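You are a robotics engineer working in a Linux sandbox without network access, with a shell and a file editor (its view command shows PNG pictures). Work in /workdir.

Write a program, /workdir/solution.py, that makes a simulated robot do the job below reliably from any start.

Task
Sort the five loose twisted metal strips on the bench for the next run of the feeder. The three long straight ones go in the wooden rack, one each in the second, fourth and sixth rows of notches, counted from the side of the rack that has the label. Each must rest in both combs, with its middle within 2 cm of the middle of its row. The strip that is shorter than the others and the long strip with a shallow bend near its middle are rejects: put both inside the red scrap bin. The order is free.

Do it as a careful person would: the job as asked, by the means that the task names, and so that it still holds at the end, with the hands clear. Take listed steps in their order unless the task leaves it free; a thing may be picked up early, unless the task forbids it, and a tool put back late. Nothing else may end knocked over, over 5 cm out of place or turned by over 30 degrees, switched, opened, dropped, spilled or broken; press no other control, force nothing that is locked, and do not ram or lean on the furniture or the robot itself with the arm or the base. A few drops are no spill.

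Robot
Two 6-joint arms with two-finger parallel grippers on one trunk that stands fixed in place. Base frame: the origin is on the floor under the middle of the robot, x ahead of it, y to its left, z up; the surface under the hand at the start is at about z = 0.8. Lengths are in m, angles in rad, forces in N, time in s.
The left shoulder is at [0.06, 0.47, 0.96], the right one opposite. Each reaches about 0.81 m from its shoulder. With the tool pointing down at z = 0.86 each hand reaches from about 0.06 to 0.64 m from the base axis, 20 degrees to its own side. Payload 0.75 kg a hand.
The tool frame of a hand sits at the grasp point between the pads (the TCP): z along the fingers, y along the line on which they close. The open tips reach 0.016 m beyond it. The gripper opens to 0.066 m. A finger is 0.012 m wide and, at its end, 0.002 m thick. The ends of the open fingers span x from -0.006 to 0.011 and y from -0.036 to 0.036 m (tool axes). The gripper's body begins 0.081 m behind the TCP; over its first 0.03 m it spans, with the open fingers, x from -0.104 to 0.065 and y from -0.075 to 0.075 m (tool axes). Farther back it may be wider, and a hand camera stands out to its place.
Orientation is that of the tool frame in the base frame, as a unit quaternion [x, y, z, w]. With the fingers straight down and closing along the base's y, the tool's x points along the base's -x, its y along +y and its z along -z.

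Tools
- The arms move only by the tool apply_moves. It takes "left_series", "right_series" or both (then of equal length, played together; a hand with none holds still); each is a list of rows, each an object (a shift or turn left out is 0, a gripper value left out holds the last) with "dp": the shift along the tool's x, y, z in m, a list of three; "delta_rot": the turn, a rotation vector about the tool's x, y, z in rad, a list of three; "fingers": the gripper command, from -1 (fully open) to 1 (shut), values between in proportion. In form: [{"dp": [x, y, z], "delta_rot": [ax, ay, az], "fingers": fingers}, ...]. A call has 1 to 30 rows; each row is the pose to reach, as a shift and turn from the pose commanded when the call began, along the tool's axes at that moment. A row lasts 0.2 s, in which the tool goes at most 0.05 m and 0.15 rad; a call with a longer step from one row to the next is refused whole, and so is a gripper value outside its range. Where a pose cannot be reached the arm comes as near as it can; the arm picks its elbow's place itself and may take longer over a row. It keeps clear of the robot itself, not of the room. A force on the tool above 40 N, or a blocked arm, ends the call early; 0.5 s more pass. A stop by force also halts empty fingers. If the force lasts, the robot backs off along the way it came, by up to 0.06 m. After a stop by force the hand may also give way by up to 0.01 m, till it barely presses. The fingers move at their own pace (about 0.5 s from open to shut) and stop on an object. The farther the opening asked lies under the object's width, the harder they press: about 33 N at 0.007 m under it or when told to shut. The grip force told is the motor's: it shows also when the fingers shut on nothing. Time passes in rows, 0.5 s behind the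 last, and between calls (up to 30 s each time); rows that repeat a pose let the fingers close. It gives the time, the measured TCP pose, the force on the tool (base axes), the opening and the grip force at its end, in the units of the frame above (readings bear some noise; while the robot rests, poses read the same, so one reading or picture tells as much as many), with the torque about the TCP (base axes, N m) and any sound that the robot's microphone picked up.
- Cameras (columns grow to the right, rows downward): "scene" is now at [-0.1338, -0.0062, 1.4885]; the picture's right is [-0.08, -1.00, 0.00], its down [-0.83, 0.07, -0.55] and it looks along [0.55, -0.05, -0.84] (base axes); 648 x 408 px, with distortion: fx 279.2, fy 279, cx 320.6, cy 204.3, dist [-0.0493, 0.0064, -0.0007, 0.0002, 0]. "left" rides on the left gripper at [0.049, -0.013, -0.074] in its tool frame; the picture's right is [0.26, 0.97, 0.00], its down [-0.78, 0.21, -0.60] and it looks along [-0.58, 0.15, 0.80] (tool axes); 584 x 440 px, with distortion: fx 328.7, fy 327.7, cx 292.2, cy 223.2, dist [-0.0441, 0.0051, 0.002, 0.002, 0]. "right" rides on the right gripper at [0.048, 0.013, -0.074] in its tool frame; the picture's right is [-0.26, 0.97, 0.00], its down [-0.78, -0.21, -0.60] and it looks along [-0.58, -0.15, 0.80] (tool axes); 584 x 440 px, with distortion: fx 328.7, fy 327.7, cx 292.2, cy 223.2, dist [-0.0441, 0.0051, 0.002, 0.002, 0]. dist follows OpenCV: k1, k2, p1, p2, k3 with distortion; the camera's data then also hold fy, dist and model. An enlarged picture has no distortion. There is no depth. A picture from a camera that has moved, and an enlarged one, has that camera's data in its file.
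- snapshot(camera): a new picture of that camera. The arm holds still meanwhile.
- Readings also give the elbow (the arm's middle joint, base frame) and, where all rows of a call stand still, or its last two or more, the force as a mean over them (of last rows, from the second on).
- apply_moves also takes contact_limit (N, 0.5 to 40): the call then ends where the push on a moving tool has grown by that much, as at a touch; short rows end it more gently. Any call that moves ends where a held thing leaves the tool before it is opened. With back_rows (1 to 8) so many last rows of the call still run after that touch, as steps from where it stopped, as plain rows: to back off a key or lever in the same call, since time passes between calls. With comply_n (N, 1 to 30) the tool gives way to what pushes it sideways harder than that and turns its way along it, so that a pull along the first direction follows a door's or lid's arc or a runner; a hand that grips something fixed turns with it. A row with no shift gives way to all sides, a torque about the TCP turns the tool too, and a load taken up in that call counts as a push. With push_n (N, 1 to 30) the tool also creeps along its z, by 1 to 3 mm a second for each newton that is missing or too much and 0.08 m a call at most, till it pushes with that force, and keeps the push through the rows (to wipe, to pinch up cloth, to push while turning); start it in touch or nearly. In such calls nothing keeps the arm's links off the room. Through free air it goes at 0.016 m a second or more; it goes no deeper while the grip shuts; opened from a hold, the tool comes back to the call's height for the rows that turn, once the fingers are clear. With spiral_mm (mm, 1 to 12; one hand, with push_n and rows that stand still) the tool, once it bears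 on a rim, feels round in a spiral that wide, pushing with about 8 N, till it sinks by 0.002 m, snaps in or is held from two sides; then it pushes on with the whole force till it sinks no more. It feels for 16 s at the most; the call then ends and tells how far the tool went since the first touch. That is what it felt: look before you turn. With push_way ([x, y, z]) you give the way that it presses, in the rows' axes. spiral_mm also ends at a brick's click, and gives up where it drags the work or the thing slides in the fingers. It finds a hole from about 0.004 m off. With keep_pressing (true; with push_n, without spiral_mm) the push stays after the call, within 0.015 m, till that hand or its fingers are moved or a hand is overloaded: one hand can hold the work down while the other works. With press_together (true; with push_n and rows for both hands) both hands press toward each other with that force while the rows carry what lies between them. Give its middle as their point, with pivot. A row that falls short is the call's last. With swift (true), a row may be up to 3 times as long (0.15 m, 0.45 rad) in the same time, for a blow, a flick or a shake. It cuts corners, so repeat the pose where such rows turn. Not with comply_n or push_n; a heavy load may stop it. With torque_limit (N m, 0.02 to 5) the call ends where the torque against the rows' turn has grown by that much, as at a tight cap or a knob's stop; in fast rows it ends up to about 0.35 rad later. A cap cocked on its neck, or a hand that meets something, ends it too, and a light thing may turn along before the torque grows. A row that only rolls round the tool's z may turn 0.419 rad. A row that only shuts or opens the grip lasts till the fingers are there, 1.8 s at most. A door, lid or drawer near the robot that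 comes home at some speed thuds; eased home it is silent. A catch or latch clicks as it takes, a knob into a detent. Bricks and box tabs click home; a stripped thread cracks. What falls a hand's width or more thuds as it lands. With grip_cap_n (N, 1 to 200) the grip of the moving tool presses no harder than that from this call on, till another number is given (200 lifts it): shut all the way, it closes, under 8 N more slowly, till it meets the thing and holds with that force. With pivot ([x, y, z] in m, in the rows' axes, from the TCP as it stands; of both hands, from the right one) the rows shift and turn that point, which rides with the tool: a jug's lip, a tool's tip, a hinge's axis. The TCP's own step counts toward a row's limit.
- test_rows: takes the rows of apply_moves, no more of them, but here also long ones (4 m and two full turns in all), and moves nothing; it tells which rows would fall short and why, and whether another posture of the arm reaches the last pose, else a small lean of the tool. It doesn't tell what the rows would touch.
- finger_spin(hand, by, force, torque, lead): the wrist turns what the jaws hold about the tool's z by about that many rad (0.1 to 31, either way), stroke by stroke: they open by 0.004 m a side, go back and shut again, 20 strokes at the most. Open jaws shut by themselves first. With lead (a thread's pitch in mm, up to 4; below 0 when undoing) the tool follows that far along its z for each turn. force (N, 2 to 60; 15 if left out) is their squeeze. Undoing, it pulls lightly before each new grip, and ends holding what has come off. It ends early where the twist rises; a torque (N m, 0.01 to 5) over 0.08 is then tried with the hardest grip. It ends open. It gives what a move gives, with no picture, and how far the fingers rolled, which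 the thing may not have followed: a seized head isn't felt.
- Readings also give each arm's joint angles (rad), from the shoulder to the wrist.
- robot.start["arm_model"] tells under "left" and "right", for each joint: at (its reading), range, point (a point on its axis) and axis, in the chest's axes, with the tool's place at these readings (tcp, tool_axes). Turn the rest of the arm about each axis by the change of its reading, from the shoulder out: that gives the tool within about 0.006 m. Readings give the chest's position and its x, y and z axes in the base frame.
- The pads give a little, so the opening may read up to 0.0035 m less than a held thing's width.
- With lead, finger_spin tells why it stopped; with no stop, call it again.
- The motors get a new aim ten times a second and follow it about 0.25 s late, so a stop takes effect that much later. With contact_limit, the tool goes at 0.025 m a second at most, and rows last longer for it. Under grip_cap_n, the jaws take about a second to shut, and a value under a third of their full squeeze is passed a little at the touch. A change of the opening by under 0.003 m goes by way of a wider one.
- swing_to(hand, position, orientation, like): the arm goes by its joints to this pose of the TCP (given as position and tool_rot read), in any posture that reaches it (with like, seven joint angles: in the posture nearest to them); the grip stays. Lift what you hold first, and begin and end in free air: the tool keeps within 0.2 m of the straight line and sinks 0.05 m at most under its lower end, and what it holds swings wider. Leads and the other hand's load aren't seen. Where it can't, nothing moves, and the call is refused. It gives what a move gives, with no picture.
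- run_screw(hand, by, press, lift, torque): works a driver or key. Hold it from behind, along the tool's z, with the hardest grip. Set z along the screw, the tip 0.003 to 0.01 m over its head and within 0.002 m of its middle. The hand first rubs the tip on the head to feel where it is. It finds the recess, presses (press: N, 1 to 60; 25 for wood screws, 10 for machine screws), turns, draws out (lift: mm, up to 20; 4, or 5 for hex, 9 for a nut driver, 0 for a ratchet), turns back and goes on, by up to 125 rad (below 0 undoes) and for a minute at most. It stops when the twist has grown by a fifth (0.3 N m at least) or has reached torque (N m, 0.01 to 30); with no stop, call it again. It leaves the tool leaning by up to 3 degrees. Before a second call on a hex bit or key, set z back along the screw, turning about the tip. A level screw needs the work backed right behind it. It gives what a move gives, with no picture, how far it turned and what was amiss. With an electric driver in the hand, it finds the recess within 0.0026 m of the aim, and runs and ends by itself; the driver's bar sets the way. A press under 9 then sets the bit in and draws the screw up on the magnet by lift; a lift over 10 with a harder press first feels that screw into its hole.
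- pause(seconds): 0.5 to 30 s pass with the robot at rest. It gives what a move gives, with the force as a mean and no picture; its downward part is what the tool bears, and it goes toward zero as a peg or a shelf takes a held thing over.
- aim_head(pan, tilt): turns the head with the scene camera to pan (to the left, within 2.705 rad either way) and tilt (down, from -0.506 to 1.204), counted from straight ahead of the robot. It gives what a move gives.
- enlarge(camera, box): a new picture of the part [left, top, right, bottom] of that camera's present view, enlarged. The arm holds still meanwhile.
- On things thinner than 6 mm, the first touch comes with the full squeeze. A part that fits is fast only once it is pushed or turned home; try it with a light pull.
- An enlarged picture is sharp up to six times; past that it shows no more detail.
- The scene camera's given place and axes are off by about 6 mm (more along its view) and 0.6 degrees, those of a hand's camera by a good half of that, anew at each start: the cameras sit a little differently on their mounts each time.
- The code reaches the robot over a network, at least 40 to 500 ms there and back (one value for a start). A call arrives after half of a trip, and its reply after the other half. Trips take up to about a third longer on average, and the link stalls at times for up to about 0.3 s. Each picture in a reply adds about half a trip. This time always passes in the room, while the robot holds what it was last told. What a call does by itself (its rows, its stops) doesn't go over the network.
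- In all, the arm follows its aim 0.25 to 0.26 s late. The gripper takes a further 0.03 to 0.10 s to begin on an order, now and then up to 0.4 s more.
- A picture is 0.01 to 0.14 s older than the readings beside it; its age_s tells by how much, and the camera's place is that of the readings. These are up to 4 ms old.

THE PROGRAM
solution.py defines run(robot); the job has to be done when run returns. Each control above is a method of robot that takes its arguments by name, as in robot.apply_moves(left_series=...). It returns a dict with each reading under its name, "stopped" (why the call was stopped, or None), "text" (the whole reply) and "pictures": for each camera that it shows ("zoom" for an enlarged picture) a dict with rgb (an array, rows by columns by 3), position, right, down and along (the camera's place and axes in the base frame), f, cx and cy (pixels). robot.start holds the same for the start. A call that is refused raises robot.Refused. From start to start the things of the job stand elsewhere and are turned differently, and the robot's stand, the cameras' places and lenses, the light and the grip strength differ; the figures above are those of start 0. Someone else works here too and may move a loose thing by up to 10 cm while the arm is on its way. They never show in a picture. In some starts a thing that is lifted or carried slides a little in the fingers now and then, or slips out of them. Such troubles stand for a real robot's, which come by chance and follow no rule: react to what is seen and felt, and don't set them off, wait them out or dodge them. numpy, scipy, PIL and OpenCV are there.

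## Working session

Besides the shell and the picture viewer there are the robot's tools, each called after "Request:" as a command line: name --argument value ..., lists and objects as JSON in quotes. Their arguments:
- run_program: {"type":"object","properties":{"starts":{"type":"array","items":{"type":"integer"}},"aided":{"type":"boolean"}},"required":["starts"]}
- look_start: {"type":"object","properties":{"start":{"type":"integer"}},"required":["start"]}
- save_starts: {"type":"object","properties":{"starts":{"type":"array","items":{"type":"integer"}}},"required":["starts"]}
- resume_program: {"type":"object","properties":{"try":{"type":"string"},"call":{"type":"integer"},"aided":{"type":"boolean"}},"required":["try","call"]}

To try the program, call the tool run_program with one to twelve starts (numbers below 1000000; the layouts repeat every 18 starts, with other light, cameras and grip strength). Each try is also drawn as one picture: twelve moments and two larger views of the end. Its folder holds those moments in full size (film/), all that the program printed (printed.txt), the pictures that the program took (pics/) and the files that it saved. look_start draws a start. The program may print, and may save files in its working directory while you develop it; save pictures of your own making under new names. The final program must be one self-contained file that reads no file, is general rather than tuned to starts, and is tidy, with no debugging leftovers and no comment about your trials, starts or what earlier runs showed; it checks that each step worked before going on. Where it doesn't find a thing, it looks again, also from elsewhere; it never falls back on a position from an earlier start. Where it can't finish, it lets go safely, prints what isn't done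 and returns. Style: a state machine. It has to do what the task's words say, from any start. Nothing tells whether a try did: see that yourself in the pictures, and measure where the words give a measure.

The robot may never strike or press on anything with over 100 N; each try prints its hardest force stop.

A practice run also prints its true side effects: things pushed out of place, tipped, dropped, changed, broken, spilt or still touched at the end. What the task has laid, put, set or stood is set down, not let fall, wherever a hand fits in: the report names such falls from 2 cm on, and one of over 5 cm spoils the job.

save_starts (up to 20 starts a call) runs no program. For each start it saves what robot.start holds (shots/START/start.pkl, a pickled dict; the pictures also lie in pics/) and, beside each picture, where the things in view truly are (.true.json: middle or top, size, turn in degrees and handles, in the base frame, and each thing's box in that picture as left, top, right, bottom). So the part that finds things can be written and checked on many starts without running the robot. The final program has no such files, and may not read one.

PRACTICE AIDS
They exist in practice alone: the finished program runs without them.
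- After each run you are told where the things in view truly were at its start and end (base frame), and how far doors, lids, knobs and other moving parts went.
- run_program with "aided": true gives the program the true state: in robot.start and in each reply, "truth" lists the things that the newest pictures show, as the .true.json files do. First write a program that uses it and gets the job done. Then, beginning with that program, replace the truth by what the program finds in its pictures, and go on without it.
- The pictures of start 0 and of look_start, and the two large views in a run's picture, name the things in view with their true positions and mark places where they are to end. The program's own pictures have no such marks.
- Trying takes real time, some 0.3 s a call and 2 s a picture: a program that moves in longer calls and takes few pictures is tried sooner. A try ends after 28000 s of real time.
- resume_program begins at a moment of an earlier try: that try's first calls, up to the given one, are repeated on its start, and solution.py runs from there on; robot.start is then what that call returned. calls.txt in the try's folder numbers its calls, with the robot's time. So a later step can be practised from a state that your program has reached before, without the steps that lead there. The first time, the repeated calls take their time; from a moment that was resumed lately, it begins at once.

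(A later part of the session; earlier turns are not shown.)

```bash
cd /workdir && cat src/a_geometry.py src/b_vision.py
```

```text
"""Sort five twisted strips: three straight ones into the rack, two rejects into the bin.

The arms and cameras are first calibrated against the rack and the bin. A state
machine then surveys the bench, picks a strip, lays it down and checks the result,
until a survey shows that all is in place.
"""
import itertools
from functools import cached_property

import cv2
import numpy as np
from scipy.ndimage import map_coordinates
from scipy.spatial.transform import Rotation

BENCH_Z = 0.8
WORK_X, WORK_Y = (0.14, 0.76), (-0.66, 0.50)
HAND_LIMIT_X = 0.62

STRIP_RADIUS, HALF_TWIST, TAB = 0.009, 0.040, 0.015
LONG, SHORT = 0.32, 0.26
TWIST = -np.pi / HALF_TWIST

BOARD_HALF, BOARD_TOP = (0.095, 0.150), 0.008
COMB_Y, COMB_HALF, NOTCH_FLOOR, TOOTH_TOP = 0.100, 0.020, 0.024, 0.033
TOOTH_HALF, NOTCH_PITCH = 0.005, 0.030
LABEL_X, LABEL_HALF = -0.075, (0.0125, 0.050)
ROWS = (6, 4, 2)
KINDS = {"short": 1, "bent": 1, "straight": 3}

BIN_HALF, BIN_TOP, BIN_WALL = (0.080, 0.190), 0.125, 0.003
BIN_CORNER, BIN_FOOT = 0.010, 0.006

TIP_Z, PAD_X, FULL_OPENING = 0.016, 0.004, 0.066
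UPPER_ARM, FOREARM, WRIST_LENGTH, FOREARM_RADIUS = 0.306, 0.300, 0.200, 0.040
X, Y, Z = np.eye(3)


# ---------------------------------------------------------------- geometry

def rot(vector):
    return cv2.Rodrigues(np.asarray(vector, float))[0]


def rotvec(matrix):
    return Rotation.from_matrix(matrix).as_rotvec()


def unit(vector):
    return vector / (np.linalg.norm(vector, axis=-1, keepdims=True) + 1e-12)


def frame(origin=(0, 0, 0), axes=np.eye(3)):
    pose = np.eye(4)
    pose[:3, :3], pose[:3, 3] = axes, origin
    return pose


def frames(x=0, y=0, z=0, yaw=0, roll=0, pitch=0):
    """Many poses at once: shifted, then turned about their z, their x and their y."""
    values = np.column_stack(np.broadcast_arrays(x, y, z, yaw, roll, pitch))
    poses = np.tile(np.eye(4), (len(values), 1, 1))
    poses[:, :3, 3], poses[:, :3, :3] = values[:, :3], Rotation.from_euler("ZXY", values[:, 3:]).as_matrix()
    return poses


def square(axes):
    """The rotation nearest to three rounded axes (columns)."""
    left, _, right = np.linalg.svd(axes)
    return left @ right


def invert(pose):
    return frame(-pose[:3, :3].T @ pose[:3, 3], pose[:3, :3].T)


def carry(pose, points):
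    """Points given in a pose's axes, in its parent's; for many poses, one set of points to each."""
    origin = pose[:3, 3] if pose.ndim == 2 else pose[:, None, :3, 3]
    return np.asarray(points) @ np.swapaxes(pose[..., :3, :3], -1, -2) + origin


def nudge(pose, change):
    """Shift a pose, and turn it about its own origin, in its parent's axes."""
    return frame(pose[:3, 3] + change[:3], rot(change[3:6]) @ pose[:3, :3])


def shifted(pose, shift):
    return frame(pose[:3, 3] + shift, pose[:3, :3])


def backed(pose, way):
    """A tool pose, drawn back along its fingers."""
    return pose @ frame(-Z * way)


def gap(start, end):
    """The nudge that takes start to end."""
    return np.r_[end[:3, 3] - start[:3, 3], rotvec(end[:3, :3] @ start[:3, :3].T)]


def standing(place):
    """The pose of a thing that stands on the bench at (x, y, yaw)."""
    return frame((place[0], place[1], BENCH_Z), rot(Z * place[2]))


def grid(*axes):
    return np.stack(np.meshgrid(*axes, indexing="ij"), -1)


def options(*values):
    """Every combination of the values, as one array for each."""
    return grid(*values).reshape(-1, len(values)).T


def corners(half, middle=(0, 0, 0)):
    return np.array(list(itertools.product((-1, 1), repeat=3))) * half + middle


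def jacobian(function, at, step=1e-5):
    base = function(at)
    return base, np.stack([(function(at + step * e) - base) / step for e in np.eye(len(at))], -1)


# ---------------------------------------------------------------- pictures

def blur(image, sigma):
    return cv2.GaussianBlur(np.float32(image), (0, 0), sigma)


def disc(size):
    return cv2.getStructuringElement(cv2.MORPH_ELLIPSE, (size, size))


def grow(mask, size):
    return cv2.dilate(np.uint8(mask), disc(size)) > 0


def solid(mask, size):
    """The parts of a mask that are at least size pixels wide."""
    return cv2.morphologyEx(np.uint8(mask), cv2.MORPH_OPEN, disc(size)) > 0


def sample(image, pixels):
    return map_coordinates(np.float32(image), [pixels[..., 1], pixels[..., 0]], order=1, mode="nearest")


class View:
    """A picture with its lens, its camera's pose and its colour channels."""

    def __init__(self, picture, pose, bench_tint=(0.0, 0.0)):
        self.picture, self.rgb = picture, np.float32(picture["rgb"])
        self.height, self.width = self.rgb.shape[:2]
        self.focal = np.array([picture["f"], picture.get("fy", picture["f"])])
        self.centre = np.array([picture["cx"], picture["cy"]])
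        self.dist = picture.get("dist", np.zeros(5))
        self.pose = pose
        self.bench_tint = np.float32(bench_tint)
        self.covered = np.zeros((self.height, self.width), bool)
        self.fields = {}

    def pixels(self, points, pose=None):
        local = carry(invert(self.pose if pose is None else pose), points)
        flat = np.clip(local[..., :2] / np.maximum(local[..., 2:], 1e-3), -2, 2)
        x, y = flat[..., 0], flat[..., 1]
        k1, k2, p1, p2, k3 = self.dist
        r2 = x * x + y * y
        radial = 1 + r2 * (k1 + r2 * (k2 + r2 * k3))
        bent = [x * radial + 2 * p1 * x * y + p2 * (r2 + 2 * x * x),
                y * radial + p1 * (r2 + 2 * y * y) + 2 * p2 * x * y]
        return np.stack(bent, -1) * self.focal + self.centre

    def shows(self, pixels, margin=3):
        return np.all((pixels > margin) & (pixels < np.array([self.width, self.height]) - 1 - margin), -1)

    def cover(self, points, margin):
        """Mark the outline of a convex body as hiding what lies behind it."""
        if carry(invert(self.pose), points)[:, 2].min() < 0.002:
            return
        mask = np.zeros(self.covered.shape, np.uint8)
        cv2.fillConvexPoly(mask, cv2.convexHull(np.int32(self.pixels(points))), 1)
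        self.covered |= grow(mask, 2 * margin + 1)

    def without(self, things):
        """A copy in which some things are masked out."""
        view = View(self.picture, self.pose, self.bench_tint)
        view.covered = self.covered.copy()
        for thing in things:
            for part in thing.hulls():
                view.cover(part, 2)
        return view

    def sees(self, pixels):
        index = np.clip(pixels, 0, (self.width - 1, self.height - 1)).astype(int)
        return self.shows(pixels) & ~self.covered[index[..., 1], index[..., 0]]

    @cached_property
    def edges(self):
        """Colour edges as vectors: of a strength from 0 to 1, at twice the angle of their direction."""
        logs = np.log(blur(self.rgb, 0.7) + 30)
        grey = logs.mean(2, keepdims=True)
        down, right = np.gradient(np.dstack([grey, 2 * (logs - grey)]), axis=(0, 1))
        size = np.sqrt((down ** 2 + right ** 2).sum(2))
        twice = np.dstack([(down ** 2 - right ** 2).sum(2), -2 * (down * right).sum(2)])
        return twice * (~self.covered / ((size + 1e-6) * (size + 0.04)))[..., None]

    def agreement(self, pixels, directions, sigma=0.7):
        """How well the edges, blurred by about sigma, run in given directions at some pixels: -1 to 1."""
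        level = round(2 * np.log2(max(sigma, 0.7)))
        if level not in self.fields:
            self.fields[level] = blur(self.edges, 2 ** (level / 2))
        found = cv2.remap(self.fields[level], np.float32(pixels), None, cv2.INTER_LINEAR)
        x, y = directions[..., 0], directions[..., 1]
        return (found[..., 0] * (x * x - y * y) + found[..., 1] * 2 * x * y) / (x * x + y * y + 1e-12)

    @cached_property
    def light(self):
        return blur(self.rgb @ np.float32([0.45, 0.35, 0.2]), 0.7)

    @cached_property
    def tint(self):
        """Log red/green and blue/green, counted from those of the bench."""
        logs = np.log(blur(self.rgb, 0.8) + 8)
        return logs[..., [0, 2]] - logs[..., [1]] - self.bench_tint

    @cached_property
    def red(self):
        return self.tint[..., 0] > 0.55

    @cached_property
    def wood(self):
        return (self.tint[..., 1] < -0.13) & (self.tint[..., 0] > 0.05) & ~self.red

    @cached_property
    def dark(self):
        """Large dark, colourless areas: the robot and its stand."""
        return solid((self.rgb.max(2) < 0.36 * np.percentile(self.light, 90)) & ~self.red, 9)


# ---------------------------------------------------------------- fitting outlines

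def edge(start, end, outward, step=0.005):
    """Samples of a straight edge: on it, a little along it and a little outside it."""
    start, end = np.array(start, float), np.array(end, float)
    count = max(2, round(np.linalg.norm(end - start) / step))
    points = start + np.outer((np.arange(count) + 0.5) / count, end - start)
    return np.stack([points, points + 1e-3 * unit(end - start), points + 1e-3 * unit(np.array(outward, float))])


def rectangle(middle, half):
    x, y = X * half[0], Y * half[1]
    return np.hstack([edge(middle + out - side, middle + out + side, out)
                      for out, side in ((x, y), (-x, y), (y, x), (-y, x))])


class Outline:
    """Edge samples of a model in one picture, whose image is brighter inside the model.

    project(x) gives the samples' pixels for the model parameters x.
    """

    def __init__(self, view, image, blocked, project):
        self.view, self.project = view, project
        self.image, self.blocked = np.float32(image), np.float32(blocked | view.covered)

    def linearise(self, x):
        (on, along, out), slopes = jacobian(self.project, x)
        normal = unit((along - on)[:, ::-1] * [1, -1])
        normal *= np.sign(((out - on) * normal).sum(1))[:, None]
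        return on, normal, slopes[0]

    def scores(self, x, changes):
        """How well the outline lies on blurred edges, for many changes of x."""
        on, normal, slopes = (part[::2] for part in self.linearise(x))
        spread = np.median(np.abs(np.einsum("nij,hj->hni", slopes, changes[:50])))
        soft = blur(self.image, float(np.clip(spread / 5, 1.2, 3.0)))
        field = np.dstack(np.gradient(soft)[::-1])
        field *= ((1 - self.blocked) / (np.linalg.norm(field, axis=2) + 0.04))[..., None]
        field = np.pad(field[1:-1, 1:-1], ((1, 1), (1, 1), (0, 0)))
        at = np.rint(on + np.einsum("nij,hj->hni", slopes, changes, optimize=True)).astype(int)
        at = np.clip(at, 0, [self.view.width - 1, self.view.height - 1])
        return -(field[at[..., 1], at[..., 0]] * normal).sum((1, 2))

    def match(self, x, reach):
        """Per sample: the way to the nearest strong edge, its weight, whether it is in sight, slopes."""
        on, normal, slopes = self.linearise(x)
        steps = np.arange(-reach - 1.5, reach + 1.51, 0.5)
        line = on[:, None] + steps[:, None] * normal[:, None]
        profile = sample(self.image, line)
        drop = (profile[:, :-4] - profile[:, 4:]) * (sample(self.blocked, line)[:, 2:-2] < 0.01)
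        before, here, after = drop[:, :-2], drop[:, 1:-1], drop[:, 2:]
        steps = steps[3:-3]
        peaks = np.where((here >= before) & (here > after) & (here > 0.1), here, 0)
        best = np.arange(len(on)), np.argmax(np.sqrt(peaks) * np.exp(-0.5 * (steps / reach) ** 2), 1)
        before, here, after = before[best], here[best], after[best]
        offset = steps[best[1]] + 0.25 * (before - after) / np.minimum(before - 2 * here + after, -1e-6)
        in_sight = self.view.shows(on) & (sample(self.blocked, on) < 0.01)
        weight = np.minimum(peaks[best] / 0.3, 1) * in_sight
        return np.where(weight > 0, offset, 0), weight, in_sight, np.einsum("ni,nij->nj", normal, slopes)


class Fit:
    """The model parameters, zero beforehand with the given covariance, that best explain an outline."""

    def __init__(self, outline, covariance, guesses):
        self.outline, self.prior = outline, np.linalg.inv(covariance)
        size = len(covariance)
        changes = np.random.default_rng(0).normal(size=(guesses, size)) @ np.linalg.cholesky(covariance).T
        starts = [np.zeros(size), *changes[np.argsort(-outline.scores(np.zeros(size), changes))[:4]]]
        best = max((self.refine(x, (8, 6, 4, 3)) for x in starts), key=lambda result: result[1])
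        self.x, self.support, self.in_sight, self.information = self.refine(best[0], (3, 3, 2, 2))
        self.share = self.support / max(self.in_sight, 1)

    def refine(self, x, reaches):
        for reach in reaches:
            offset, weight, in_sight, slopes = self.outline.match(x, reach)
            step = np.zeros(len(x))
            for _ in range(4):
                miss = offset - slopes @ step
                trust = weight / (1 + (miss / max(0.8, reach / 4)) ** 2)
                information = slopes.T @ (slopes * trust[:, None])
                step = np.linalg.solve(information + self.prior, slopes.T @ (trust * offset) - self.prior @ x)
            x = x + step
        return x, trust.sum(), in_sight.sum(), information
```

```bash
cd /workdir && cat src/c_models.py src/d_strips.py
```

```text
# ---------------------------------------------------------------- rack, bin and gripper

def hidden(points, eye, boxes):
    """Which points have one of the boxes, given as (middle, half size), between them and the eye."""
    ray = (eye - points)[:, None]
    ray = np.where(np.abs(ray) < 1e-9, 1e-9, ray)
    near = (boxes[:, 0] - boxes[:, 1] - points[:, None]) / ray
    far = (boxes[:, 0] + boxes[:, 1] - points[:, None]) / ray
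    enter, leave = np.minimum(near, far).max(2), np.maximum(near, far).min(2)
    return ((leave > enter) & (leave > 0.005)).any(1)


def plate(half, height):
    """Close-set points on a level rectangle."""
    return grid(*(np.linspace(-h, h, round(h / 0.0006)) for h in half), [height]).reshape(-1, 3)


class Fixture:
    """A thing of known shape that stands on the bench at place = (x, y, yaw)."""

    def __init__(self, place):
        self.place = np.array(place, float)

    @property
    def pose(self):
        return standing(self.place)

    def hulls(self):
        return [carry(self.pose, self.CORNERS)]

    def local(self, points):
        return carry(invert(self.pose), points)

    def surrounds(self, points):
        return np.all(np.abs(self.local(points)[..., :2]) < self.CORNERS[-1, :2])

    def heading(self, strip):
        """The yaw, in its own axes, at which a strip lies along it after the least turn."""
        return np.copysign(np.pi / 2, strip.pose[:3, 0] @ self.pose[:3, 1])

    def fit(self, view, camera, covariance, guesses):
        """Fit the unknowns x by its outline as seen from camera(x); None if the picture doesn't show it so."""
        edges = carry(self.pose, self.edges(self.local(view.pose[:3, 3])))
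        edges = edges[:, view.shows(view.pixels(edges[0]), -60)]
        if edges.shape[1] < 30:
            return None
        fit = Fit(Outline(view, *self.contrast(view), lambda x: view.pixels(edges, camera(x))), covariance, guesses)
        return fit if fit.share > 0.52 and fit.support > 25 else None

    def sighted(self, view):
        """Where a picture shows it, be it at its place or moved; None if nowhere."""
        def fit_near(guess, spread):
            fit = guess.fit(view, lambda x: guess.pose @ invert(standing(guess.place + x)) @ view.pose,
                            np.diag(np.square(spread * np.array([1, 1, 4]))), 2000)
            return (fit.support, guess.place + fit.x) if fit else (0, None)

        results, found = [fit_near(self, 0.004)], self.find(view)
        if found:
            found.place[2] += np.pi * round((self.place[2] - found.place[2]) / np.pi)
            results.append(fit_near(found, 0.015))
        return max(results, key=lambda result: result[0])[1]


class Rack(Fixture):
    """Rows run along its y; they are counted from the label, which is at its -x side."""

    TEETH = [np.array([NOTCH_PITCH * k, y, TOOTH_TOP]) for y in (-COMB_Y, COMB_Y) for k in range(-3, 4)]
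    BOXES = np.array(
        [((0, y, NOTCH_FLOOR / 2), (BOARD_HALF[0], COMB_HALF, NOTCH_FLOOR / 2)) for y in (-COMB_Y, COMB_Y)]
        + [(top * [1, 1, 0.5], (TOOTH_HALF, COMB_HALF, TOOTH_TOP / 2)) for top in TEETH])
    EDGES = np.hstack([rectangle(Z * BOARD_TOP, BOARD_HALF), rectangle(X * LABEL_X + Z * BOARD_TOP, LABEL_HALF)]
                      + [rectangle(top, (TOOTH_HALF, COMB_HALF)) for top in TEETH])
    CORNERS = corners((*BOARD_HALF, TOOTH_TOP / 2), Z * TOOTH_TOP / 2)

    def edges(self, eye):
        return self.EDGES[:, ~hidden(self.EDGES[0], eye, self.BOXES)]

    @staticmethod
    def contrast(view):
        return view.light / 60, grow(view.dark | view.red, 7) | ~grow(view.wood, 9)

    def tops(self):
        points = plate(BOARD_HALF, BOARD_TOP)
        comb = np.abs(np.abs(points[:, 1]) - COMB_Y) < COMB_HALF
        tooth = np.abs((points[comb, 0] / NOTCH_PITCH + 0.5) % 1 - 0.5) < TOOTH_HALF / NOTCH_PITCH
        points[comb, 2] = np.where(tooth, TOOTH_TOP, NOTCH_FLOOR)
        return carry(self.pose, points)

    @staticmethod
    def seat(row):
        """The middle of a strip that rests in a row, in the rack's axes."""
        return np.array([(row - 3.5) * NOTCH_PITCH, 0, NOTCH_FLOOR + STRIP_RADIUS])

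    def row_of(self, strip):
        """The asked row in which a straight strip rests, centred and down in both combs; else None."""
        rests = self.local(strip.axis([-COMB_Y, COMB_Y]))
        for row in ROWS:
            across, along, up = (rests - self.seat(row)).T
            if strip.kind == "straight" and np.hypot(across, up).max() < 0.0045 and abs(along.mean()) < 0.015:
                return row
        return None

    @classmethod
    def find(cls, view):
        """The wooden patch of the board's size, turned so that its label has the print."""
        points = bench_grid(BENCH_Z + 0.015, 0.004)
        pixels = view.pixels(points)
        mask = np.uint8((sample(view.wood, pixels) > 0.5) & view.shows(pixels))
        mask = solid(cv2.morphologyEx(mask, cv2.MORPH_CLOSE, disc(5)), 9)
        count, labels = cv2.connectedComponents(np.uint8(mask))
        for label in range(1, count):
            middle, sides, degrees = cv2.minAreaRect(np.float32(points[labels == label][:, :2]))
            if np.all(np.abs(np.sort(sides) - 2 * np.array(BOARD_HALF)) < 0.06):
                yaw = np.radians(degrees) + (np.pi / 2 if sides[0] > sides[1] else 0)
                return cls((*middle, yaw))
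        return None

    def print_share(self, view, side):
        """How much of the place for a label, at this side of the board, is printed on."""
        patch = grid(np.linspace(-0.005, 0.005, 9), np.linspace(-0.04, 0.04, 70), [BOARD_TOP])
        light = sample(view.light, view.pixels(carry(self.pose, patch - X * side * LABEL_X)))
        return np.abs(np.diff(light, axis=1)).mean()


class Bin(Fixture):
    """An open box, long along its y."""

    CORNERS = corners((*BIN_HALF, BIN_TOP / 2), Z * BIN_TOP / 2)

    @staticmethod
    def edges(eye):
        """The silhouette: the rims of far walls, the feet of near walls and the corners between them."""
        half = np.array([*BIN_HALF, 0])
        walls = [(X, Y), (Y, -X), (-X, -Y), (-Y, X)]
        facing = [(eye - out * half) @ out > 0 for out, _ in walls]
        parts = []
        for k, (out, side) in enumerate(walls):
            span = side * (half - 1.5 * BIN_CORNER)
            if facing[k]:
                foot = out * (half - BIN_FOOT) + Z * BIN_FOOT
                normal = unit(np.cross(side, eye - foot))
                normal *= np.sign(normal @ (out - Z))
                middle = foot + BIN_FOOT * normal
            else:
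                normal, middle = out + Z * 0.1, out * half + Z * BIN_TOP
                normal = unit(np.cross(side, eye - middle))
                normal *= np.sign(normal @ (out + Z))
            parts.append(edge(middle - span, middle + span, normal, 0.006))
            if facing[k] != facing[(k + 1) % 4]:
                axis = (out + side) * (half - BIN_CORNER)
                normal = unit(np.cross(Z, eye - axis))
                normal *= np.sign(normal @ (out + side))
                line = axis + BIN_CORNER * normal
                parts.append(edge(line + Z * 0.015, line + Z * (BIN_TOP - 0.008), normal, 0.006))
        return np.hstack(parts)

    @staticmethod
    def contrast(view):
        excess = blur(view.rgb[..., 0] - view.rgb[..., 1], 0.7)
        return np.clip(excess / 60, -1, 1.6), grow(view.dark | solid(view.wood, 5), 7)

    def tops(self):
        points = plate(BIN_HALF, BIN_WALL)
        points[np.any(np.abs(points[:, :2]) > np.array(BIN_HALF) - BIN_WALL, axis=1), 2] = BIN_TOP
        return carry(self.pose, points)

    def holds(self, strip):
        return self.surrounds(strip.axis(strip.stations(spare=0.05))) and strip.middle[2] < BENCH_Z + BIN_TOP / 2

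    @classmethod
    def find(cls, view):
        """The place whose silhouette best covers the largest red patch."""
        count, labels, stats, _ = cv2.connectedComponentsWithStats(np.uint8(solid(view.red, 5)))
        if count < 2:
            return None
        patch = labels == 1 + np.argmax(stats[1:, cv2.CC_STAT_AREA])
        target = np.float32(cv2.convexHull(cv2.findNonZero(np.uint8(patch))))
        points = bench_grid(BENCH_Z + BIN_TOP / 2, 0.01)
        under = points[sample(patch, view.pixels(points)) > 0.5]
        if not len(under):
            return None

        def overlap(place):
            hull = cv2.convexHull(np.float32(view.pixels(carry(standing(place), cls.CORNERS))))
            common = cv2.intersectConvexConvex(hull, target)[0]
            return common / (cv2.contourArea(hull) + cv2.contourArea(target) - common)

        place = max((np.r_[under.mean(0)[:2], yaw] for yaw in np.arange(-1.6, 1.6, 0.1)), key=overlap)
        for step in (0.016, 0.008, 0.004, 0.002):
            place = max(place + grid(*[np.arange(-2, 3)] * 3).reshape(-1, 3) * step * [1, 1, 4], key=overlap)
        return cls(place) if overlap(place) > 0.75 else None


def bench_grid(height, step, xs=WORK_X, ys=WORK_Y):
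    return grid(np.arange(*xs, step), np.arange(*ys, step), [height])[:, :, 0]


def finger_point(side, opening, depth, front, outer):
    """A point on one of a finger's four long edges, depth behind its tip, in the tool's axes."""
    x = 0.0099 + 0.187 * depth if front else -0.0002 - 0.349 * depth
    y = opening / 2 + (0.479 if outer else 0.088) * depth
    return np.array([x, side * y, TIP_Z - depth])


def fingertip_edges(opening):
    """The fingertips' silhouette as the hand's camera sees it."""
    parts = []
    for side in (-1, 1):
        def at(depth, front, outer):
            return finger_point(side, opening, depth, front, outer)
        parts += [edge(at(0, True, False) - X * 0.001, at(0, False, False) + X * 0.001, (0, -side, 1), 0.001),
                  edge(at(0.002, False, False), at(0.03, False, False), (-1, -side, 0), 0.002),
                  edge(at(0.002, True, True), at(0.025, True, True), (1, 0.3 * side, 1), 0.0015)]
    return np.hstack(parts)


def finger_points(side, opening):
    """Points that span a finger, in the tool's axes."""
    points = np.array([finger_point(side, opening, depth, front, outer) + Y * side * 0.002 * outer
                       for depth in (0, 0.005, 0.01, 0.02, 0.03, 0.045, 0.06, 0.075, 0.09)
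                       for front in (False, True) for outer in (False, True)])
    return np.clip(points, (-0.03, -opening / 2 - 0.03, -1), (0.03, opening / 2 + 0.03, 1))


def box_edges(low, high, step):
    axes = [np.linspace(a, b, int(np.ceil((b - a) / step)) + 1) for a, b in zip(low, high)]
    points = grid(*axes).reshape(-1, 3)
    return points[(np.isclose(points, low) | np.isclose(points, high)).sum(1) >= 2]


# The gripper's body in the tool's axes: rail, rail's middle, bracket, camera and wrist.
BODY_PARTS = [box_edges((-0.024, -0.075, -0.106), (0.024, 0.075, -0.081), 0.008),
              box_edges((-0.036, -0.035, -0.106), (0.036, 0.035, -0.081), 0.015),
              box_edges((-0.112, -0.023, -0.136), (-0.036, 0.023, -0.090), 0.010),
              box_edges((0.040, -0.025, -0.097), (0.066, 0.025, -0.068), 0.010),
              box_edges((-0.032, -0.032, -0.200), (0.032, 0.032, -0.106), 0.011)]
BODY = np.vstack(BODY_PARTS)

# ---------------------------------------------------------------- strips

class Strip:
    """A twisted tape along the x of its pose, with a flat tab at one end and maybe a kink toward its y."""

    # Likely sizes of the six parts of a change (see changed).
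    STILL = (0.001, 0.0005, 0.002, 0.005, 0.1, 0.001)
    SIGHTED = (0.003, 0.0003, 0.001, 0.02, 0.3, 0.008)
    NEARED = (0.003, 0.001, 0.004, 0.015, 0.2, 0.001)
    HELD = (0.002, 0.003, 0.05, 0.06, 0.3, 0.002)
    LAID = (0.004, 0.004, 0.03, 0.025, 0.5, 0.003)
    LEAST_MATCH = 0.24

    def __init__(self, pose, length=LONG, kink=0.0, phase=0.0, tab=1, knee=0.0):
        self.pose, self.length, self.kink, self.phase, self.tab, self.knee = pose, length, kink, phase, tab, knee

    @property
    def middle(self):
        return self.pose[:3, 3]

    @property
    def level(self):
        """Its pose, rolled so that its y is level."""
        return lying(*carry(self.pose, [-X, X]))

    @property
    def level_phase(self):
        """The angle of the tape's width at its middle, counted from level."""
        return np.arctan2(*(self.across(0.0) @ self.level[:3, :3])[:0:-1])

    def slant(self, s):
        """By how much the kink turns the tape aside at a station, seen from above."""
        return -np.clip(s / 0.01, -1, 1) * self.kink / (LONG / 2) * (self.pose[:3, 1] @ self.level[:3, 1])

    @property
    def surroundings(self):
        """The corners of a box around it, with room to spare."""
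        return carry(self.pose, corners((LONG / 2 + 0.035, 0.018, 0.018)))

    @property
    def kind(self):
        return "short" if self.length == SHORT else "bent" if abs(self.kink) > 0.005 else "straight"

    @property
    def raised(self):
        """Whether it lies on something other than the bench."""
        return self.axis()[:, 2].max() > BENCH_Z + STRIP_RADIUS + 0.004

    def carried(self, motion):
        return Strip(motion @ self.pose, self.length, self.kink, self.phase, self.tab)

    def changed(self, x, pivot=0.0):
        """x: shift along its y and z, turn about its y and z at the station pivot, change of phase and of kink."""
        pose = self.pose @ frame((pivot, x[0], x[1]), rot((0, x[2], x[3]))) @ frame(-X * pivot)
        return Strip(pose, self.length, self.kink + x[5], self.phase + x[4], self.tab, self.knee)

    def slid(self, way, length, tab=1, knee=0.0):
        """The same twist, with the ends elsewhere and the kink at the station knee."""
        return Strip(self.pose @ frame(X * way), length, self.kink, self.phase + TWIST * way, tab, knee)

    def stations(self, step=0.008, spare=0.0):
        half = self.length / 2 - spare
        return np.linspace(-half, half, round(2 * half / step) + 1)

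    def axis(self, s=None):
        s = self.stations() if s is None else np.asarray(s, float)
        aside = self.kink * (0.5 - np.abs(s - self.knee) / (LONG / 2))
        return carry(self.pose, s[..., None] * X + aside[..., None] * Y)

    def across(self, s):
        """The direction of the tape's width."""
        twisted = self.tab * np.minimum(self.tab * np.asarray(s), self.length / 2 - TAB)
        angle = (self.phase + TWIST * twisted)[..., None]
        return (np.cos(angle) * Y + np.sin(angle) * Z) @ self.pose[:3, :3].T

    def rims(self, s):
        """Points on both edges of the tape."""
        return self.axis(s) + np.multiply.outer((-STRIP_RADIUS, STRIP_RADIUS), self.across(s))

    def tops(self):
        angle = np.linspace(0, np.pi, 24)[:, None]
        arch = STRIP_RADIUS * (np.cos(angle) * self.level[:3, 1] + np.sin(angle) * Z)
        return (self.axis(self.stations(0.0012))[:, None] + arch).reshape(-1, 3)

    def hulls(self):
        """Two convex sets of points that together enclose it."""
        angle = np.linspace(0, 2 * np.pi, 12, endpoint=False)[:, None]
        ring = STRIP_RADIUS * (np.cos(angle) * self.pose[:3, 1] + np.sin(angle) * self.pose[:3, 2])
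        return [(self.axis([0, end * self.length])[:, None] + ring).reshape(-1, 3) for end in (-0.5, 0.5)]

    def traced(self, view, s):
        """The rims in a picture: their pixels, and how many pixels they go on in a millimetre."""
        pixels = view.pixels(self.rims(np.r_[s, s + 0.001])).reshape(2, 2, -1, 2)
        return np.stack([pixels[:, 0], pixels[:, 1] - pixels[:, 0]]).reshape(2, -1, 2)

    def supports(self, views):
        """For each view: how well its outline lies on edges, and how much of it is in sight."""
        ends = self.rims(np.array([-0.5, 0.5]) * self.length)
        across = np.linspace(*ends, 11)[1:-1].reshape(-1, 3)
        step = np.tile(unit(ends[1] - ends[0]), (9, 1)) * 0.001
        results = []
        for view in views:
            tips = view.pixels(across), view.pixels(across + step) - view.pixels(across)
            pixels, directions = np.hstack([self.traced(view, self.stations(0.002, 0.001)), tips])
            weights = view.sees(pixels) * np.linalg.norm(directions, axis=1) ** 0.5
            results.append((view.agreement(pixels[None], directions)[0] @ weights, weights.sum()))
        return np.transpose(results)

    def match(self, views):
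        """Its support beyond what a quarter turn out of step gets: about 0.4 on tape, near 0 on other things."""
        support, weight = self.supports(views).sum(1)
        chance = self.changed([0, 0, 0, 0, np.pi / 2, 0]).supports(views)[0].clip(0).sum()
        return (support - chance) / (weight + 20)

    def fitted(self, views, spread, pivot=0.0, count=300):
        """This strip moved onto its rims in the pictures. spread: the likely size of each part of changed()."""
        random, spread, s = np.random.default_rng(0), np.array(spread), self.stations(0.003)
        best, doubt = np.zeros(6), np.eye(6)
        for number in (5 * count, *[count] * 9):
            changes = random.normal(size=(number, 6)) @ np.linalg.cholesky(doubt).T
            scores = -0.5 * ((best + changes) ** 2).sum(1)
            for view in views:
                here, slopes = jacobian(lambda x: self.changed(x * spread, pivot).traced(view, s), best, 0.02)
                seen = view.sees(here[0])
                if seen.sum() > 5:
                    scale = np.linalg.norm(here[1, seen], axis=1)
                    moves = np.moveaxis(np.float32(slopes[:, seen]) @ np.float32(changes.T), -1, 1)
                    sigma = min(0.4 * moves[0, :20].std(), 3 * np.median(scale) + 1)
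                    scores += view.agreement(*(np.float32(here[:, None, seen]) + moves), sigma) @ scale ** 0.5
            leaders = changes[np.argsort(-scores)[:count // 12]]
            best, doubt = best + leaders.mean(0), 1.1 * np.cov(leaders.T) + 0.1 * doubt
        return self.changed(best * spread, pivot)

    def sought(self, views, spread, tries, pivot=0.0):
        """The best of several fits, all but one begun from guesses scattered around this strip."""
        guesses = np.random.default_rng(0).normal(size=(tries, 6)) * spread * 1.5
        guesses[0] = 0
        return max((self.changed(x, pivot).fitted(views, spread, pivot) for x in guesses),
                   key=lambda strip: strip.match(views))

    def with_ends(self, views, lengths, reach):
        """This strip slid along itself, and given one of the lengths, to where its outline shows."""
        views = [view for view in views if self.in_sight([view]) > 0.1] or views
        support, weight = self.supports(views)
        level = np.maximum(0.5 * support / (weight + 1), 0.15)

        def gain(choice):
            support, weight = self.slid(*choice, knee=-choice[0]).supports(views)
            return (support - level * weight).sum()

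        ways = np.arange(-reach, reach + 1e-6, 0.002)
        way, length, _ = max(itertools.product(ways[::5], lengths, (-1, 1)), key=gain)
        return self.slid(*max(itertools.product(ways[abs(ways - way) < 0.025], [length], (-1, 1)), key=gain))

    def rested(self, views, relief):
        """This strip moved along the first view's rays to where it rests on things and has the right size."""
        eye = views[0].pose[:3, 3]
        heights = options(*[np.arange(0, 0.14, 0.004)] * 2) + BENCH_Z + STRIP_RADIUS
        rays = carry(self.pose, np.outer((-0.5, 0.5), X * self.length)) - eye
        ends = eye + rays[:, None] * ((heights - eye[2]) / rays[:, 2:])[..., None]
        sunk = relief.depth(np.linspace(*ends, 160)[5:-5] - Z * STRIP_RADIUS, [0])[0].reshape(3, 50, -1).max(1)
        resting = (sunk.max(0) < 0.0022) & (sunk[::2].min(0) > -0.0022)
        choices = [Strip(lying(*pair), self.length, self.kink, self.level_phase, self.tab)
                   for pair in np.swapaxes(ends, 0, 1)[resting]]
        return max(choices + [self], key=lambda strip: strip.match(views) - 0.06 * (strip is self) - strip.middle[2] / 2)

    def in_sight(self, views):
        """The share of its rims that is in some picture and not masked out."""
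        return np.any([view.sees(view.pixels(self.rims(self.stations(0.004)))) for view in views], axis=0).mean()


def lying(start, end):
    """The pose whose x runs from start to end, with its y level."""
    along = unit(end - start)
    aside = unit(np.cross(Z, along))
    return frame((start + end) / 2, np.column_stack([along, aside, np.cross(along, aside)]))


def turn_maps(view, points, yaws):
    """For each yaw and each point: how well one turn of tape, flat at that point, fits the picture."""
    pixels = view.pixels(points)
    seen = view.sees(pixels)
    slopes = np.float32([view.pixels(points[seen] + 0.001 * axis) - pixels[seen] for axis in (X, Y, Z)]) * 1000
    sigma = 0.0015 * np.median(np.linalg.norm(slopes[:2], axis=2))
    s, maps = np.linspace(-0.45, 0.45, 10) * HALF_TWIST, np.zeros((len(yaws), *seen.shape))
    for layer, yaw in zip(maps, yaws):
        rims, ahead = (np.float32(Strip(frame(axes=rot(Z * yaw))).rims(s + way)).reshape(-1, 3) for way in (0, 0.001))
        at, directions = np.float32(pixels[seen]) + np.tensordot(rims, slopes, 1), np.tensordot(ahead - rims, slopes, 1)
        parts = zip(np.array_split(at, 4, axis=1), np.array_split(directions, 4, axis=1))
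        layer[seen] = np.concatenate([view.agreement(*part, sigma).mean(0) for part in parts])
    return maps


def sightings(view, height, xs, ys, step=0.003):
    """Level pieces of tape at a height, wherever a picture shows five turns in a row; the likeliest first."""
    points = bench_grid(height, step, xs, ys)
    if view.sees(view.pixels(points)).sum() < 100:
        return []
    maps = turn_maps(view, points, np.arange(12) * np.pi / 12)
    best = maps.max(0)
    peaks = np.argwhere((best >= cv2.dilate(best, disc(3))) & (best > 0.15))
    yaws = np.arange(0, np.pi, 0.02)
    row = np.multiply.outer(np.arange(-5, 6) * HALF_TWIST / 2 / step, [np.cos(yaws), np.sin(yaws)])
    rows, columns = np.moveaxis(peaks[:, None, :, None] + row, 2, 0)
    layers = np.broadcast_to(np.rint(yaws * 12 / np.pi) % 12, rows.shape)
    fits = map_coordinates(maps, [layers, rows, columns], order=1)
    scores = np.sort(fits[:, 1::2], axis=1)[:, :-1].mean(1) - np.maximum(fits[:, ::2].mean(1), 0)
    return [Strip(frame(points[tuple(peaks[k])], rot(Z * yaws[scores[k].argmax()])), 5 * HALF_TWIST)
            for k in np.argsort(-scores.max(1))[:150] if scores[k].max() > 0.1]


def identify(piece, views, relief):
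    """The whole strip to which a sighted piece of tape belongs; None if the pictures don't bear it out."""
    piece = piece.fitted(views, Strip.SIGHTED)
    if piece.match(views) < Strip.LEAST_MATCH - 0.05:
        return None
    strip = max((piece.slid(way, LONG).fitted(views, Strip.SIGHTED) for way in (-0.05, 0, 0.05)),
                key=lambda strip: strip.match(views))
    strip = strip.with_ends(views, (SHORT, LONG), 0.06).rested(views, relief)
    strip = strip.fitted(views, Strip.SIGHTED).with_ends(views, (SHORT, LONG), 0.04).fitted(views, Strip.STILL)
    return strip if strip.match(views) > Strip.LEAST_MATCH and strip.in_sight(views) > 0.4 else None
```

```bash
cd /workdir && cat src/e_arm.py src/f_calibration.py
```

```text
# ---------------------------------------------------------------- arms

class Setback(Exception):
    """A step did not work."""


class Arm:
    """One arm: its true kinematics, and moves that make up for the friction in its joints.

    errors holds the joints' zero errors (6), a nudge to the arm's foot (6) and a
    nudge to the camera on its mount (6).
    """

    ERROR_SPREAD = np.r_[[0.03] * 3, [0.06] * 3, 0.008, 0.008, 0.004, [0.003] * 3, [0.005] * 3, [0.006] * 3]
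    LAG = np.radians([[-0.15, -1.8, -0.5, -0.2, -0.3, -0.25], [0.15, 0.4, 0.5, 0.2, 0.3, 0.25]])

    def __init__(self, robot, hand):
        self.robot, self.hand = robot, hand
        model = robot.start["arm_model"][hand]
        chest = np.array(robot.start["chest position"])
        self.used = np.linalg.norm(model["axis"], axis=1) > 0.5
        self.home = np.array(model["at"])[self.used]
        self.limits = np.array(model["range"])[self.used]
        self.pivots = np.array(model["point"])[self.used] + chest
        self.axes = unit(np.array(model["axis"])[self.used])
        self.shoulder = self.pivots[1]
        self.home_tool = frame(model["tcp"] + chest, square(np.array(model["tool_axes"]).T))
        self.mount = invert(self.home_tool) @ camera_pose(robot.start["pictures"][hand])
        self.errors = np.zeros(18)
        self.lag = self.LAG.copy()
        self.heading = np.zeros(6, int)
        self.command, self.stopped, self.shut = None, False, False
        self.read(robot.start)

    def read(self, reply):
        self.reply = reply
        self.q = np.array(reply[self.hand + "_joint angles"])[self.used]
        self.opening = reply[self.hand + "_gripper_width"]

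    def sync(self, picture):
        """Take the motor angles from the stated pose of the hand's camera, which is finer and fresher."""
        q = self.solve(camera_pose(picture) @ invert(self.mount), errors=np.zeros(18))
        self.q = self.q if q is None else q

    @property
    def holds(self):
        return self.shut and 0.0018 < self.opening < 0.021

    def chain(self, q):
        """By the arm's model alone: the tool's pose and the joints' axes and pivots."""
        turn, shift, axes, pivots = np.eye(3), np.zeros(3), [], []
        for axis, pivot, angle in zip(self.axes, self.pivots, q - self.home):
            axes.append(turn @ axis)
            pivots.append(turn @ pivot + shift)
            turn = turn @ rot(axis * angle)
            shift = pivots[-1] - turn @ pivot
        return frame(shift, turn) @ self.home_tool, np.array(axes), np.array(pivots)

    def foot(self, errors):
        return nudge(frame(self.shoulder), errors[6:12]) @ frame(-self.shoulder)

    def tool(self, q=None, errors=None):
        errors = self.errors if errors is None else errors
        return self.foot(errors) @ self.chain((self.q if q is None else q) + errors[:6])[0]

    def camera(self, q=None, errors=None):
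        errors = self.errors if errors is None else errors
        return self.tool(q, errors) @ nudge(self.mount, errors[12:])

    def hulls(self, own_camera):
        """Convex sets of points that together cover the arm in a picture."""
        fingers = [finger_points(side, self.opening) for side in (-1, 1)]
        if own_camera:
            return [carry(self.tool(), np.vstack([points[:28], points[:28] + (-0.04, 0.1 * side, 0)]))
                    for side, points in zip((-1, 1), fingers)]
        joints = carry(self.foot(self.errors), self.chain(self.q + self.errors[:6])[2][[1, 2, 4]])
        links = [corners(FOREARM_RADIUS, joint) for joint in joints]
        return ([carry(self.tool(), part) for part in fingers + BODY_PARTS]
                + [np.vstack(pair) for pair in itertools.pairwise(links)])

    def solve(self, pose, seed=None, errors=None):
        """The motor angles, near the seed, that truly put the tool at a pose; None if there are none."""
        errors = self.errors if errors is None else errors
        goal = invert(self.foot(errors)) @ pose
        q = (self.q if seed is None else seed).copy()
        weights = np.array([1, 1, 1, 0.2, 0.2, 0.2])
        for _ in range(30):
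            tool, axes, pivots = self.chain(q + errors[:6])
            miss = gap(tool, goal) * weights
            if np.linalg.norm(miss) < 2e-5:
                return q
            slopes = np.vstack([np.cross(axes, tool[:3, 3] - pivots).T, axes.T]) * weights[:, None]
            step = slopes.T @ np.linalg.solve(slopes @ slopes.T + 1e-5 * np.eye(6), miss)
            q = np.clip(q + step / max(1, np.abs(step).max() / 0.5), self.limits[:, 0] + 0.04, self.limits[:, 1] - 0.04)
        return None

    def stretch(self, pose):
        """How far the wrist is from the shoulder with the tool at a pose."""
        return np.linalg.norm(carry(pose, -Z * WRIST_LENGTH) - self.shoulder)

    def posture(self, pose):
        """The motor angles for a pose with the elbow up, the wrist bent down and room to spare; else None."""
        if not 0.14 < self.stretch(pose) < 0.595:
            return None
        turn = np.arctan2(*(carry(pose, -Z * WRIST_LENGTH) - self.shoulder)[1::-1])
        seed = np.array([turn * self.axes[0, 2], 0.5, 1.2, 0, 1.3, 0])
        tool, axes, _ = self.chain(seed)
        across = pose[:3, 0] - axes[5] * (pose[:3, 0] @ axes[5])
        seed[5] = np.clip(np.arctan2(np.cross(tool[:3, 0], across) @ axes[5], tool[:3, 0] @ across), -2.9, 2.9)
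        q = self.solve(pose, seed)
        spare = q is not None and np.all((q > self.limits[:, 0] + 0.1) & (q < self.limits[:, 1] - 0.1))
        return q if spare and q[4] > 0.3 and abs(q[3]) < 1.4 else None

    def straight(self, start, pose):
        """Motor angles along the straight way from the angles start to a pose; None if there is none."""
        begin = self.tool(start)
        change = gap(begin, pose)
        count = int(max(np.linalg.norm(change[:3]) / 0.02, np.linalg.norm(change[3:]) / 0.12)) + 1
        path = [start]
        for k in range(1, count + 1):
            q = self.solve(nudge(begin, change * k / count), path[-1])
                return None
            path.append(q)
        return path

    def drive(self, q):
        """The pose to command so that the joints, going the way they go, come to rest at q."""
        return self.chain(q + self.lag[self.heading, range(6)] * self.load(q))[0]

    def load(self, q):
        """The shoulder's friction grows with the reach."""
        reach = np.linalg.norm((self.chain(q)[2][4] - self.shoulder)[:2])
        return np.array([1, (0.17 + reach) / 0.6, 1, 1, 1, 1])

    def anchor(self):
        """Command a known pose, since rows count from the last command."""
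        self.heading = np.array([1, 0, 1, 1, 1, 1])
        pose = self.drive(self.q)
        self.read(self.robot.swing_to(hand=self.hand, position=pose[:3, 3].tolist(),
                                      orientation=Rotation.from_matrix(pose[:3, :3]).as_quat().tolist(),
                                      like=self.reply[self.hand + "_joint angles"]))
        self.command = pose

    def back_off(self):
        """After a stop: rise a little from wherever the last command is."""
        self.command, self.stopped = self.chain(self.q)[0], False
        self.play([shifted(self.command, Z * 0.015), shifted(self.command, Z * 0.03)])
        self.command = None

    def play(self, poses, **grip):
        """Command a series of poses, one to a row, with rows put in where a step is too long."""
        series = [self.command]
        for pose in poses:
            begin = series[-1]
            change = gap(begin, pose)
            count = int(max(np.linalg.norm(change[:3]) / 0.045, np.linalg.norm(change[3:]) / 0.14)) + 1
            series += [nudge(begin, change * k / count) for k in range(1, count + 1)]
        for first in range(1, len(series), 22):
            part = series[first:first + 22]
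            local = [invert(self.command) @ pose for pose in part]
            rows = [{"dp": pose[:3, 3].tolist(), "delta_rot": rotvec(pose[:3, :3]).tolist(), **grip} for pose in local]
            self.read(self.robot.apply_moves(**{self.hand + "_series": rows}))
            self.command = frame(part[-1][:3, 3], square(part[-1][:3, :3]))
            if self.reply["stopped"]:
                self.command, self.stopped = None, True
                raise Setback(f"the {self.hand} arm stopped: {self.reply['stopped']}")

    def follow(self, path, speed=0.03, learn=True):
        """Go along a path of motor angles, at up to speed metres a row, easing in and out."""
        if self.command is None:
            self.anchor()
        path = np.array(path)
        steps = np.array([gap(a, b) for a, b in itertools.pairwise(self.tool(q) for q in path)])
        lengths = np.maximum(np.linalg.norm(steps[:, :3], axis=1), 0.25 * np.linalg.norm(steps[:, 3:], axis=1))
        gone = np.r_[0, np.cumsum(lengths + 1e-9)]
        marks = [gone[-1]]
        while marks[0] > 0:
            room = min(marks[0], gone[-1] - marks[0])
            marks.insert(0, max(0, marks[0] - min(speed, 0.003 + 0.9 * room)))
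        stops = np.column_stack([np.interp(marks, gone, angles) for angles in path.T])
        poses, turned_at, driven = [], stops[0], np.zeros(6, bool)
        for q in stops[1:]:
            moving = np.abs(q - turned_at) > 0.001
            self.heading = np.where(moving, q > turned_at, self.heading)
            turned_at, driven = np.where(moving, q, turned_at), driven | moving
            poses.append(self.drive(q))
        self.play(poses + poses[-1:])
        if learn:
            short = np.clip((path[-1] - self.q) / self.load(self.q), -0.01, 0.01) * driven
            self.lag[self.heading, range(6)] += 0.8 * short
            self.lag = np.clip(self.lag, self.LAG - 0.02, self.LAG + 0.02)

    def move(self, pose, speed=0.012, learn=True):
        path = self.straight(self.q, pose)
        if path is None:
            raise Setback(f"the {self.hand} arm cannot reach a pose")
        self.follow(path, speed, learn)

    def land(self, pose):
        """Come down slowly to a pose at which the load may touch things, and make up for falling short."""
        self.move(pose, 0.005, learn=False)
        short = self.tool()[2, 3] - pose[2, 3]
        if short > 0.001:
            self.play([shifted(self.command, -Z * min(short, 0.004))] * 2)

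    def miss(self, pose):
        """How far the tool, or a point a hand's length from it, is from where a pose has it."""
        change = gap(self.tool(), pose)
        return np.linalg.norm(change[:3]) + 0.1 * np.linalg.norm(change[3:])

    def settle(self, pose, tolerance=0.0015):
        for _ in range(6):
            if self.miss(pose) < tolerance:
                return
            self.move(pose)

    def grip(self, opening):
        if self.command is None:
            self.anchor()
        self.shut = opening == 0
        self.play([self.command] * 4, fingers=float(np.clip(1 - 2 * opening / FULL_OPENING, -1, 1)))


def camera_pose(picture):
    return frame(picture["position"], square(np.column_stack([picture["right"], picture["down"], picture["along"]])))


# ---------------------------------------------------------------- calibration

class Head:
    """The scene camera, with a nudge to its stated pose as its errors."""

    ERROR_SPREAD = np.r_[[0.008] * 3, [0.011] * 3]
    hand = "scene"

    def __init__(self, picture):
        self.stated, self.errors, self.q = camera_pose(picture), np.zeros(6), None

    def camera(self, q=None, errors=None):
        return nudge(self.stated, self.errors if errors is None else errors)


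class Calibration:
    """Solves together for the errors of the arms and cameras and for the places of rack and bin.

    Each observation is a function of some of these unknowns that should be zero,
    with the information that weighs it.
    """

    READING_NOISE = np.diag(np.r_[[0.0005] * 3, [0.0015] * 3] ** 2)

    def __init__(self):
        self.blocks, self.observations = {}, []
        self.values, self.first, self.spread = np.zeros(0), np.zeros(0), np.zeros(0)
        self.covariance = np.zeros((0, 0))

    def add(self, thing):
        values, spread = ((thing.place, (0.02, 0.02, 0.07)) if isinstance(thing, Fixture)
                          else (thing.errors, thing.ERROR_SPREAD))
        self.blocks[thing] = np.arange(len(values)) + len(self.values)
        self.values, self.first = np.r_[self.values, values], np.r_[self.first, values]
        self.spread = np.r_[self.spread, spread]
        self.covariance = np.pad(self.covariance, (0, len(values)))
        self.covariance[self.blocks[thing], self.blocks[thing]] = np.square(spread)

    def relation(self, viewer, fixture, seen_from):
        """The unknowns involved, and by how much they put the camera off seen_from, a pose in the fixture's axes."""
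        q, axes = viewer.q, fixture.pose

        def miss(values):
            return gap(axes @ seen_from, axes @ invert(standing(values[-3:])) @ viewer.camera(q, values[:-3]))

        return np.r_[self.blocks[viewer], self.blocks[fixture]], miss

    def look(self, viewer, view, fixture):
        """Fit a nudge to the camera by a fixture in its picture, as large as the present doubts allow; or None."""
        index, miss = self.relation(viewer, fixture, invert(fixture.pose) @ view.pose)
        slopes = jacobian(miss, self.values[index])[1]
        doubt = slopes @ self.covariance[np.ix_(index, index)] @ slopes.T + 4 * self.READING_NOISE
        return fixture.fit(view, lambda x: nudge(view.pose, x), doubt, 5000)

    def learn(self, viewer, view, fixture, fit):
        """Take in where a fit saw a fixture."""
        information = fit.information / 4
        if viewer.q is not None:
            information = information @ np.linalg.inv(np.eye(6) + self.READING_NOISE @ information)
        seen_from = invert(fixture.pose) @ nudge(view.pose, fit.x)
        self.observations.append((*self.relation(viewer, fixture, seen_from), information))
        self.solve()
        view.pose = viewer.camera()

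    def learn_mount(self, arm, fit):
        """Take in where a fit of the fingertips has the camera on its mount."""
        information = fit.information / 4
        information = information @ np.linalg.inv(np.eye(6) + self.READING_NOISE @ information)
        self.observations.append((self.blocks[arm][12:], lambda values: values - fit.x, information))
        self.solve()

    def solve(self):
        for _ in range(3):
            normal = np.diag(self.spread ** -2.0)
            pull = normal @ (self.first - self.values)
            for index, miss, information in self.observations:
                off, slopes = jacobian(miss, self.values[index])
                fresh = miss is self.observations[-1][1]
                trust = information / (1 if fresh else 1 + off @ information @ off / 30)
                normal[np.ix_(index, index)] += slopes.T @ trust @ slopes
                pull[index] -= slopes.T @ trust @ off
            self.covariance = np.linalg.inv(normal)
            step = self.covariance @ pull
            self.values = self.values + step
            if np.abs(step).max() < 0.002:
                break
        for thing, index in self.blocks.items():
            if isinstance(thing, Fixture):
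                thing.place = self.values[index]
            else:
                thing.errors = self.values[index]
```

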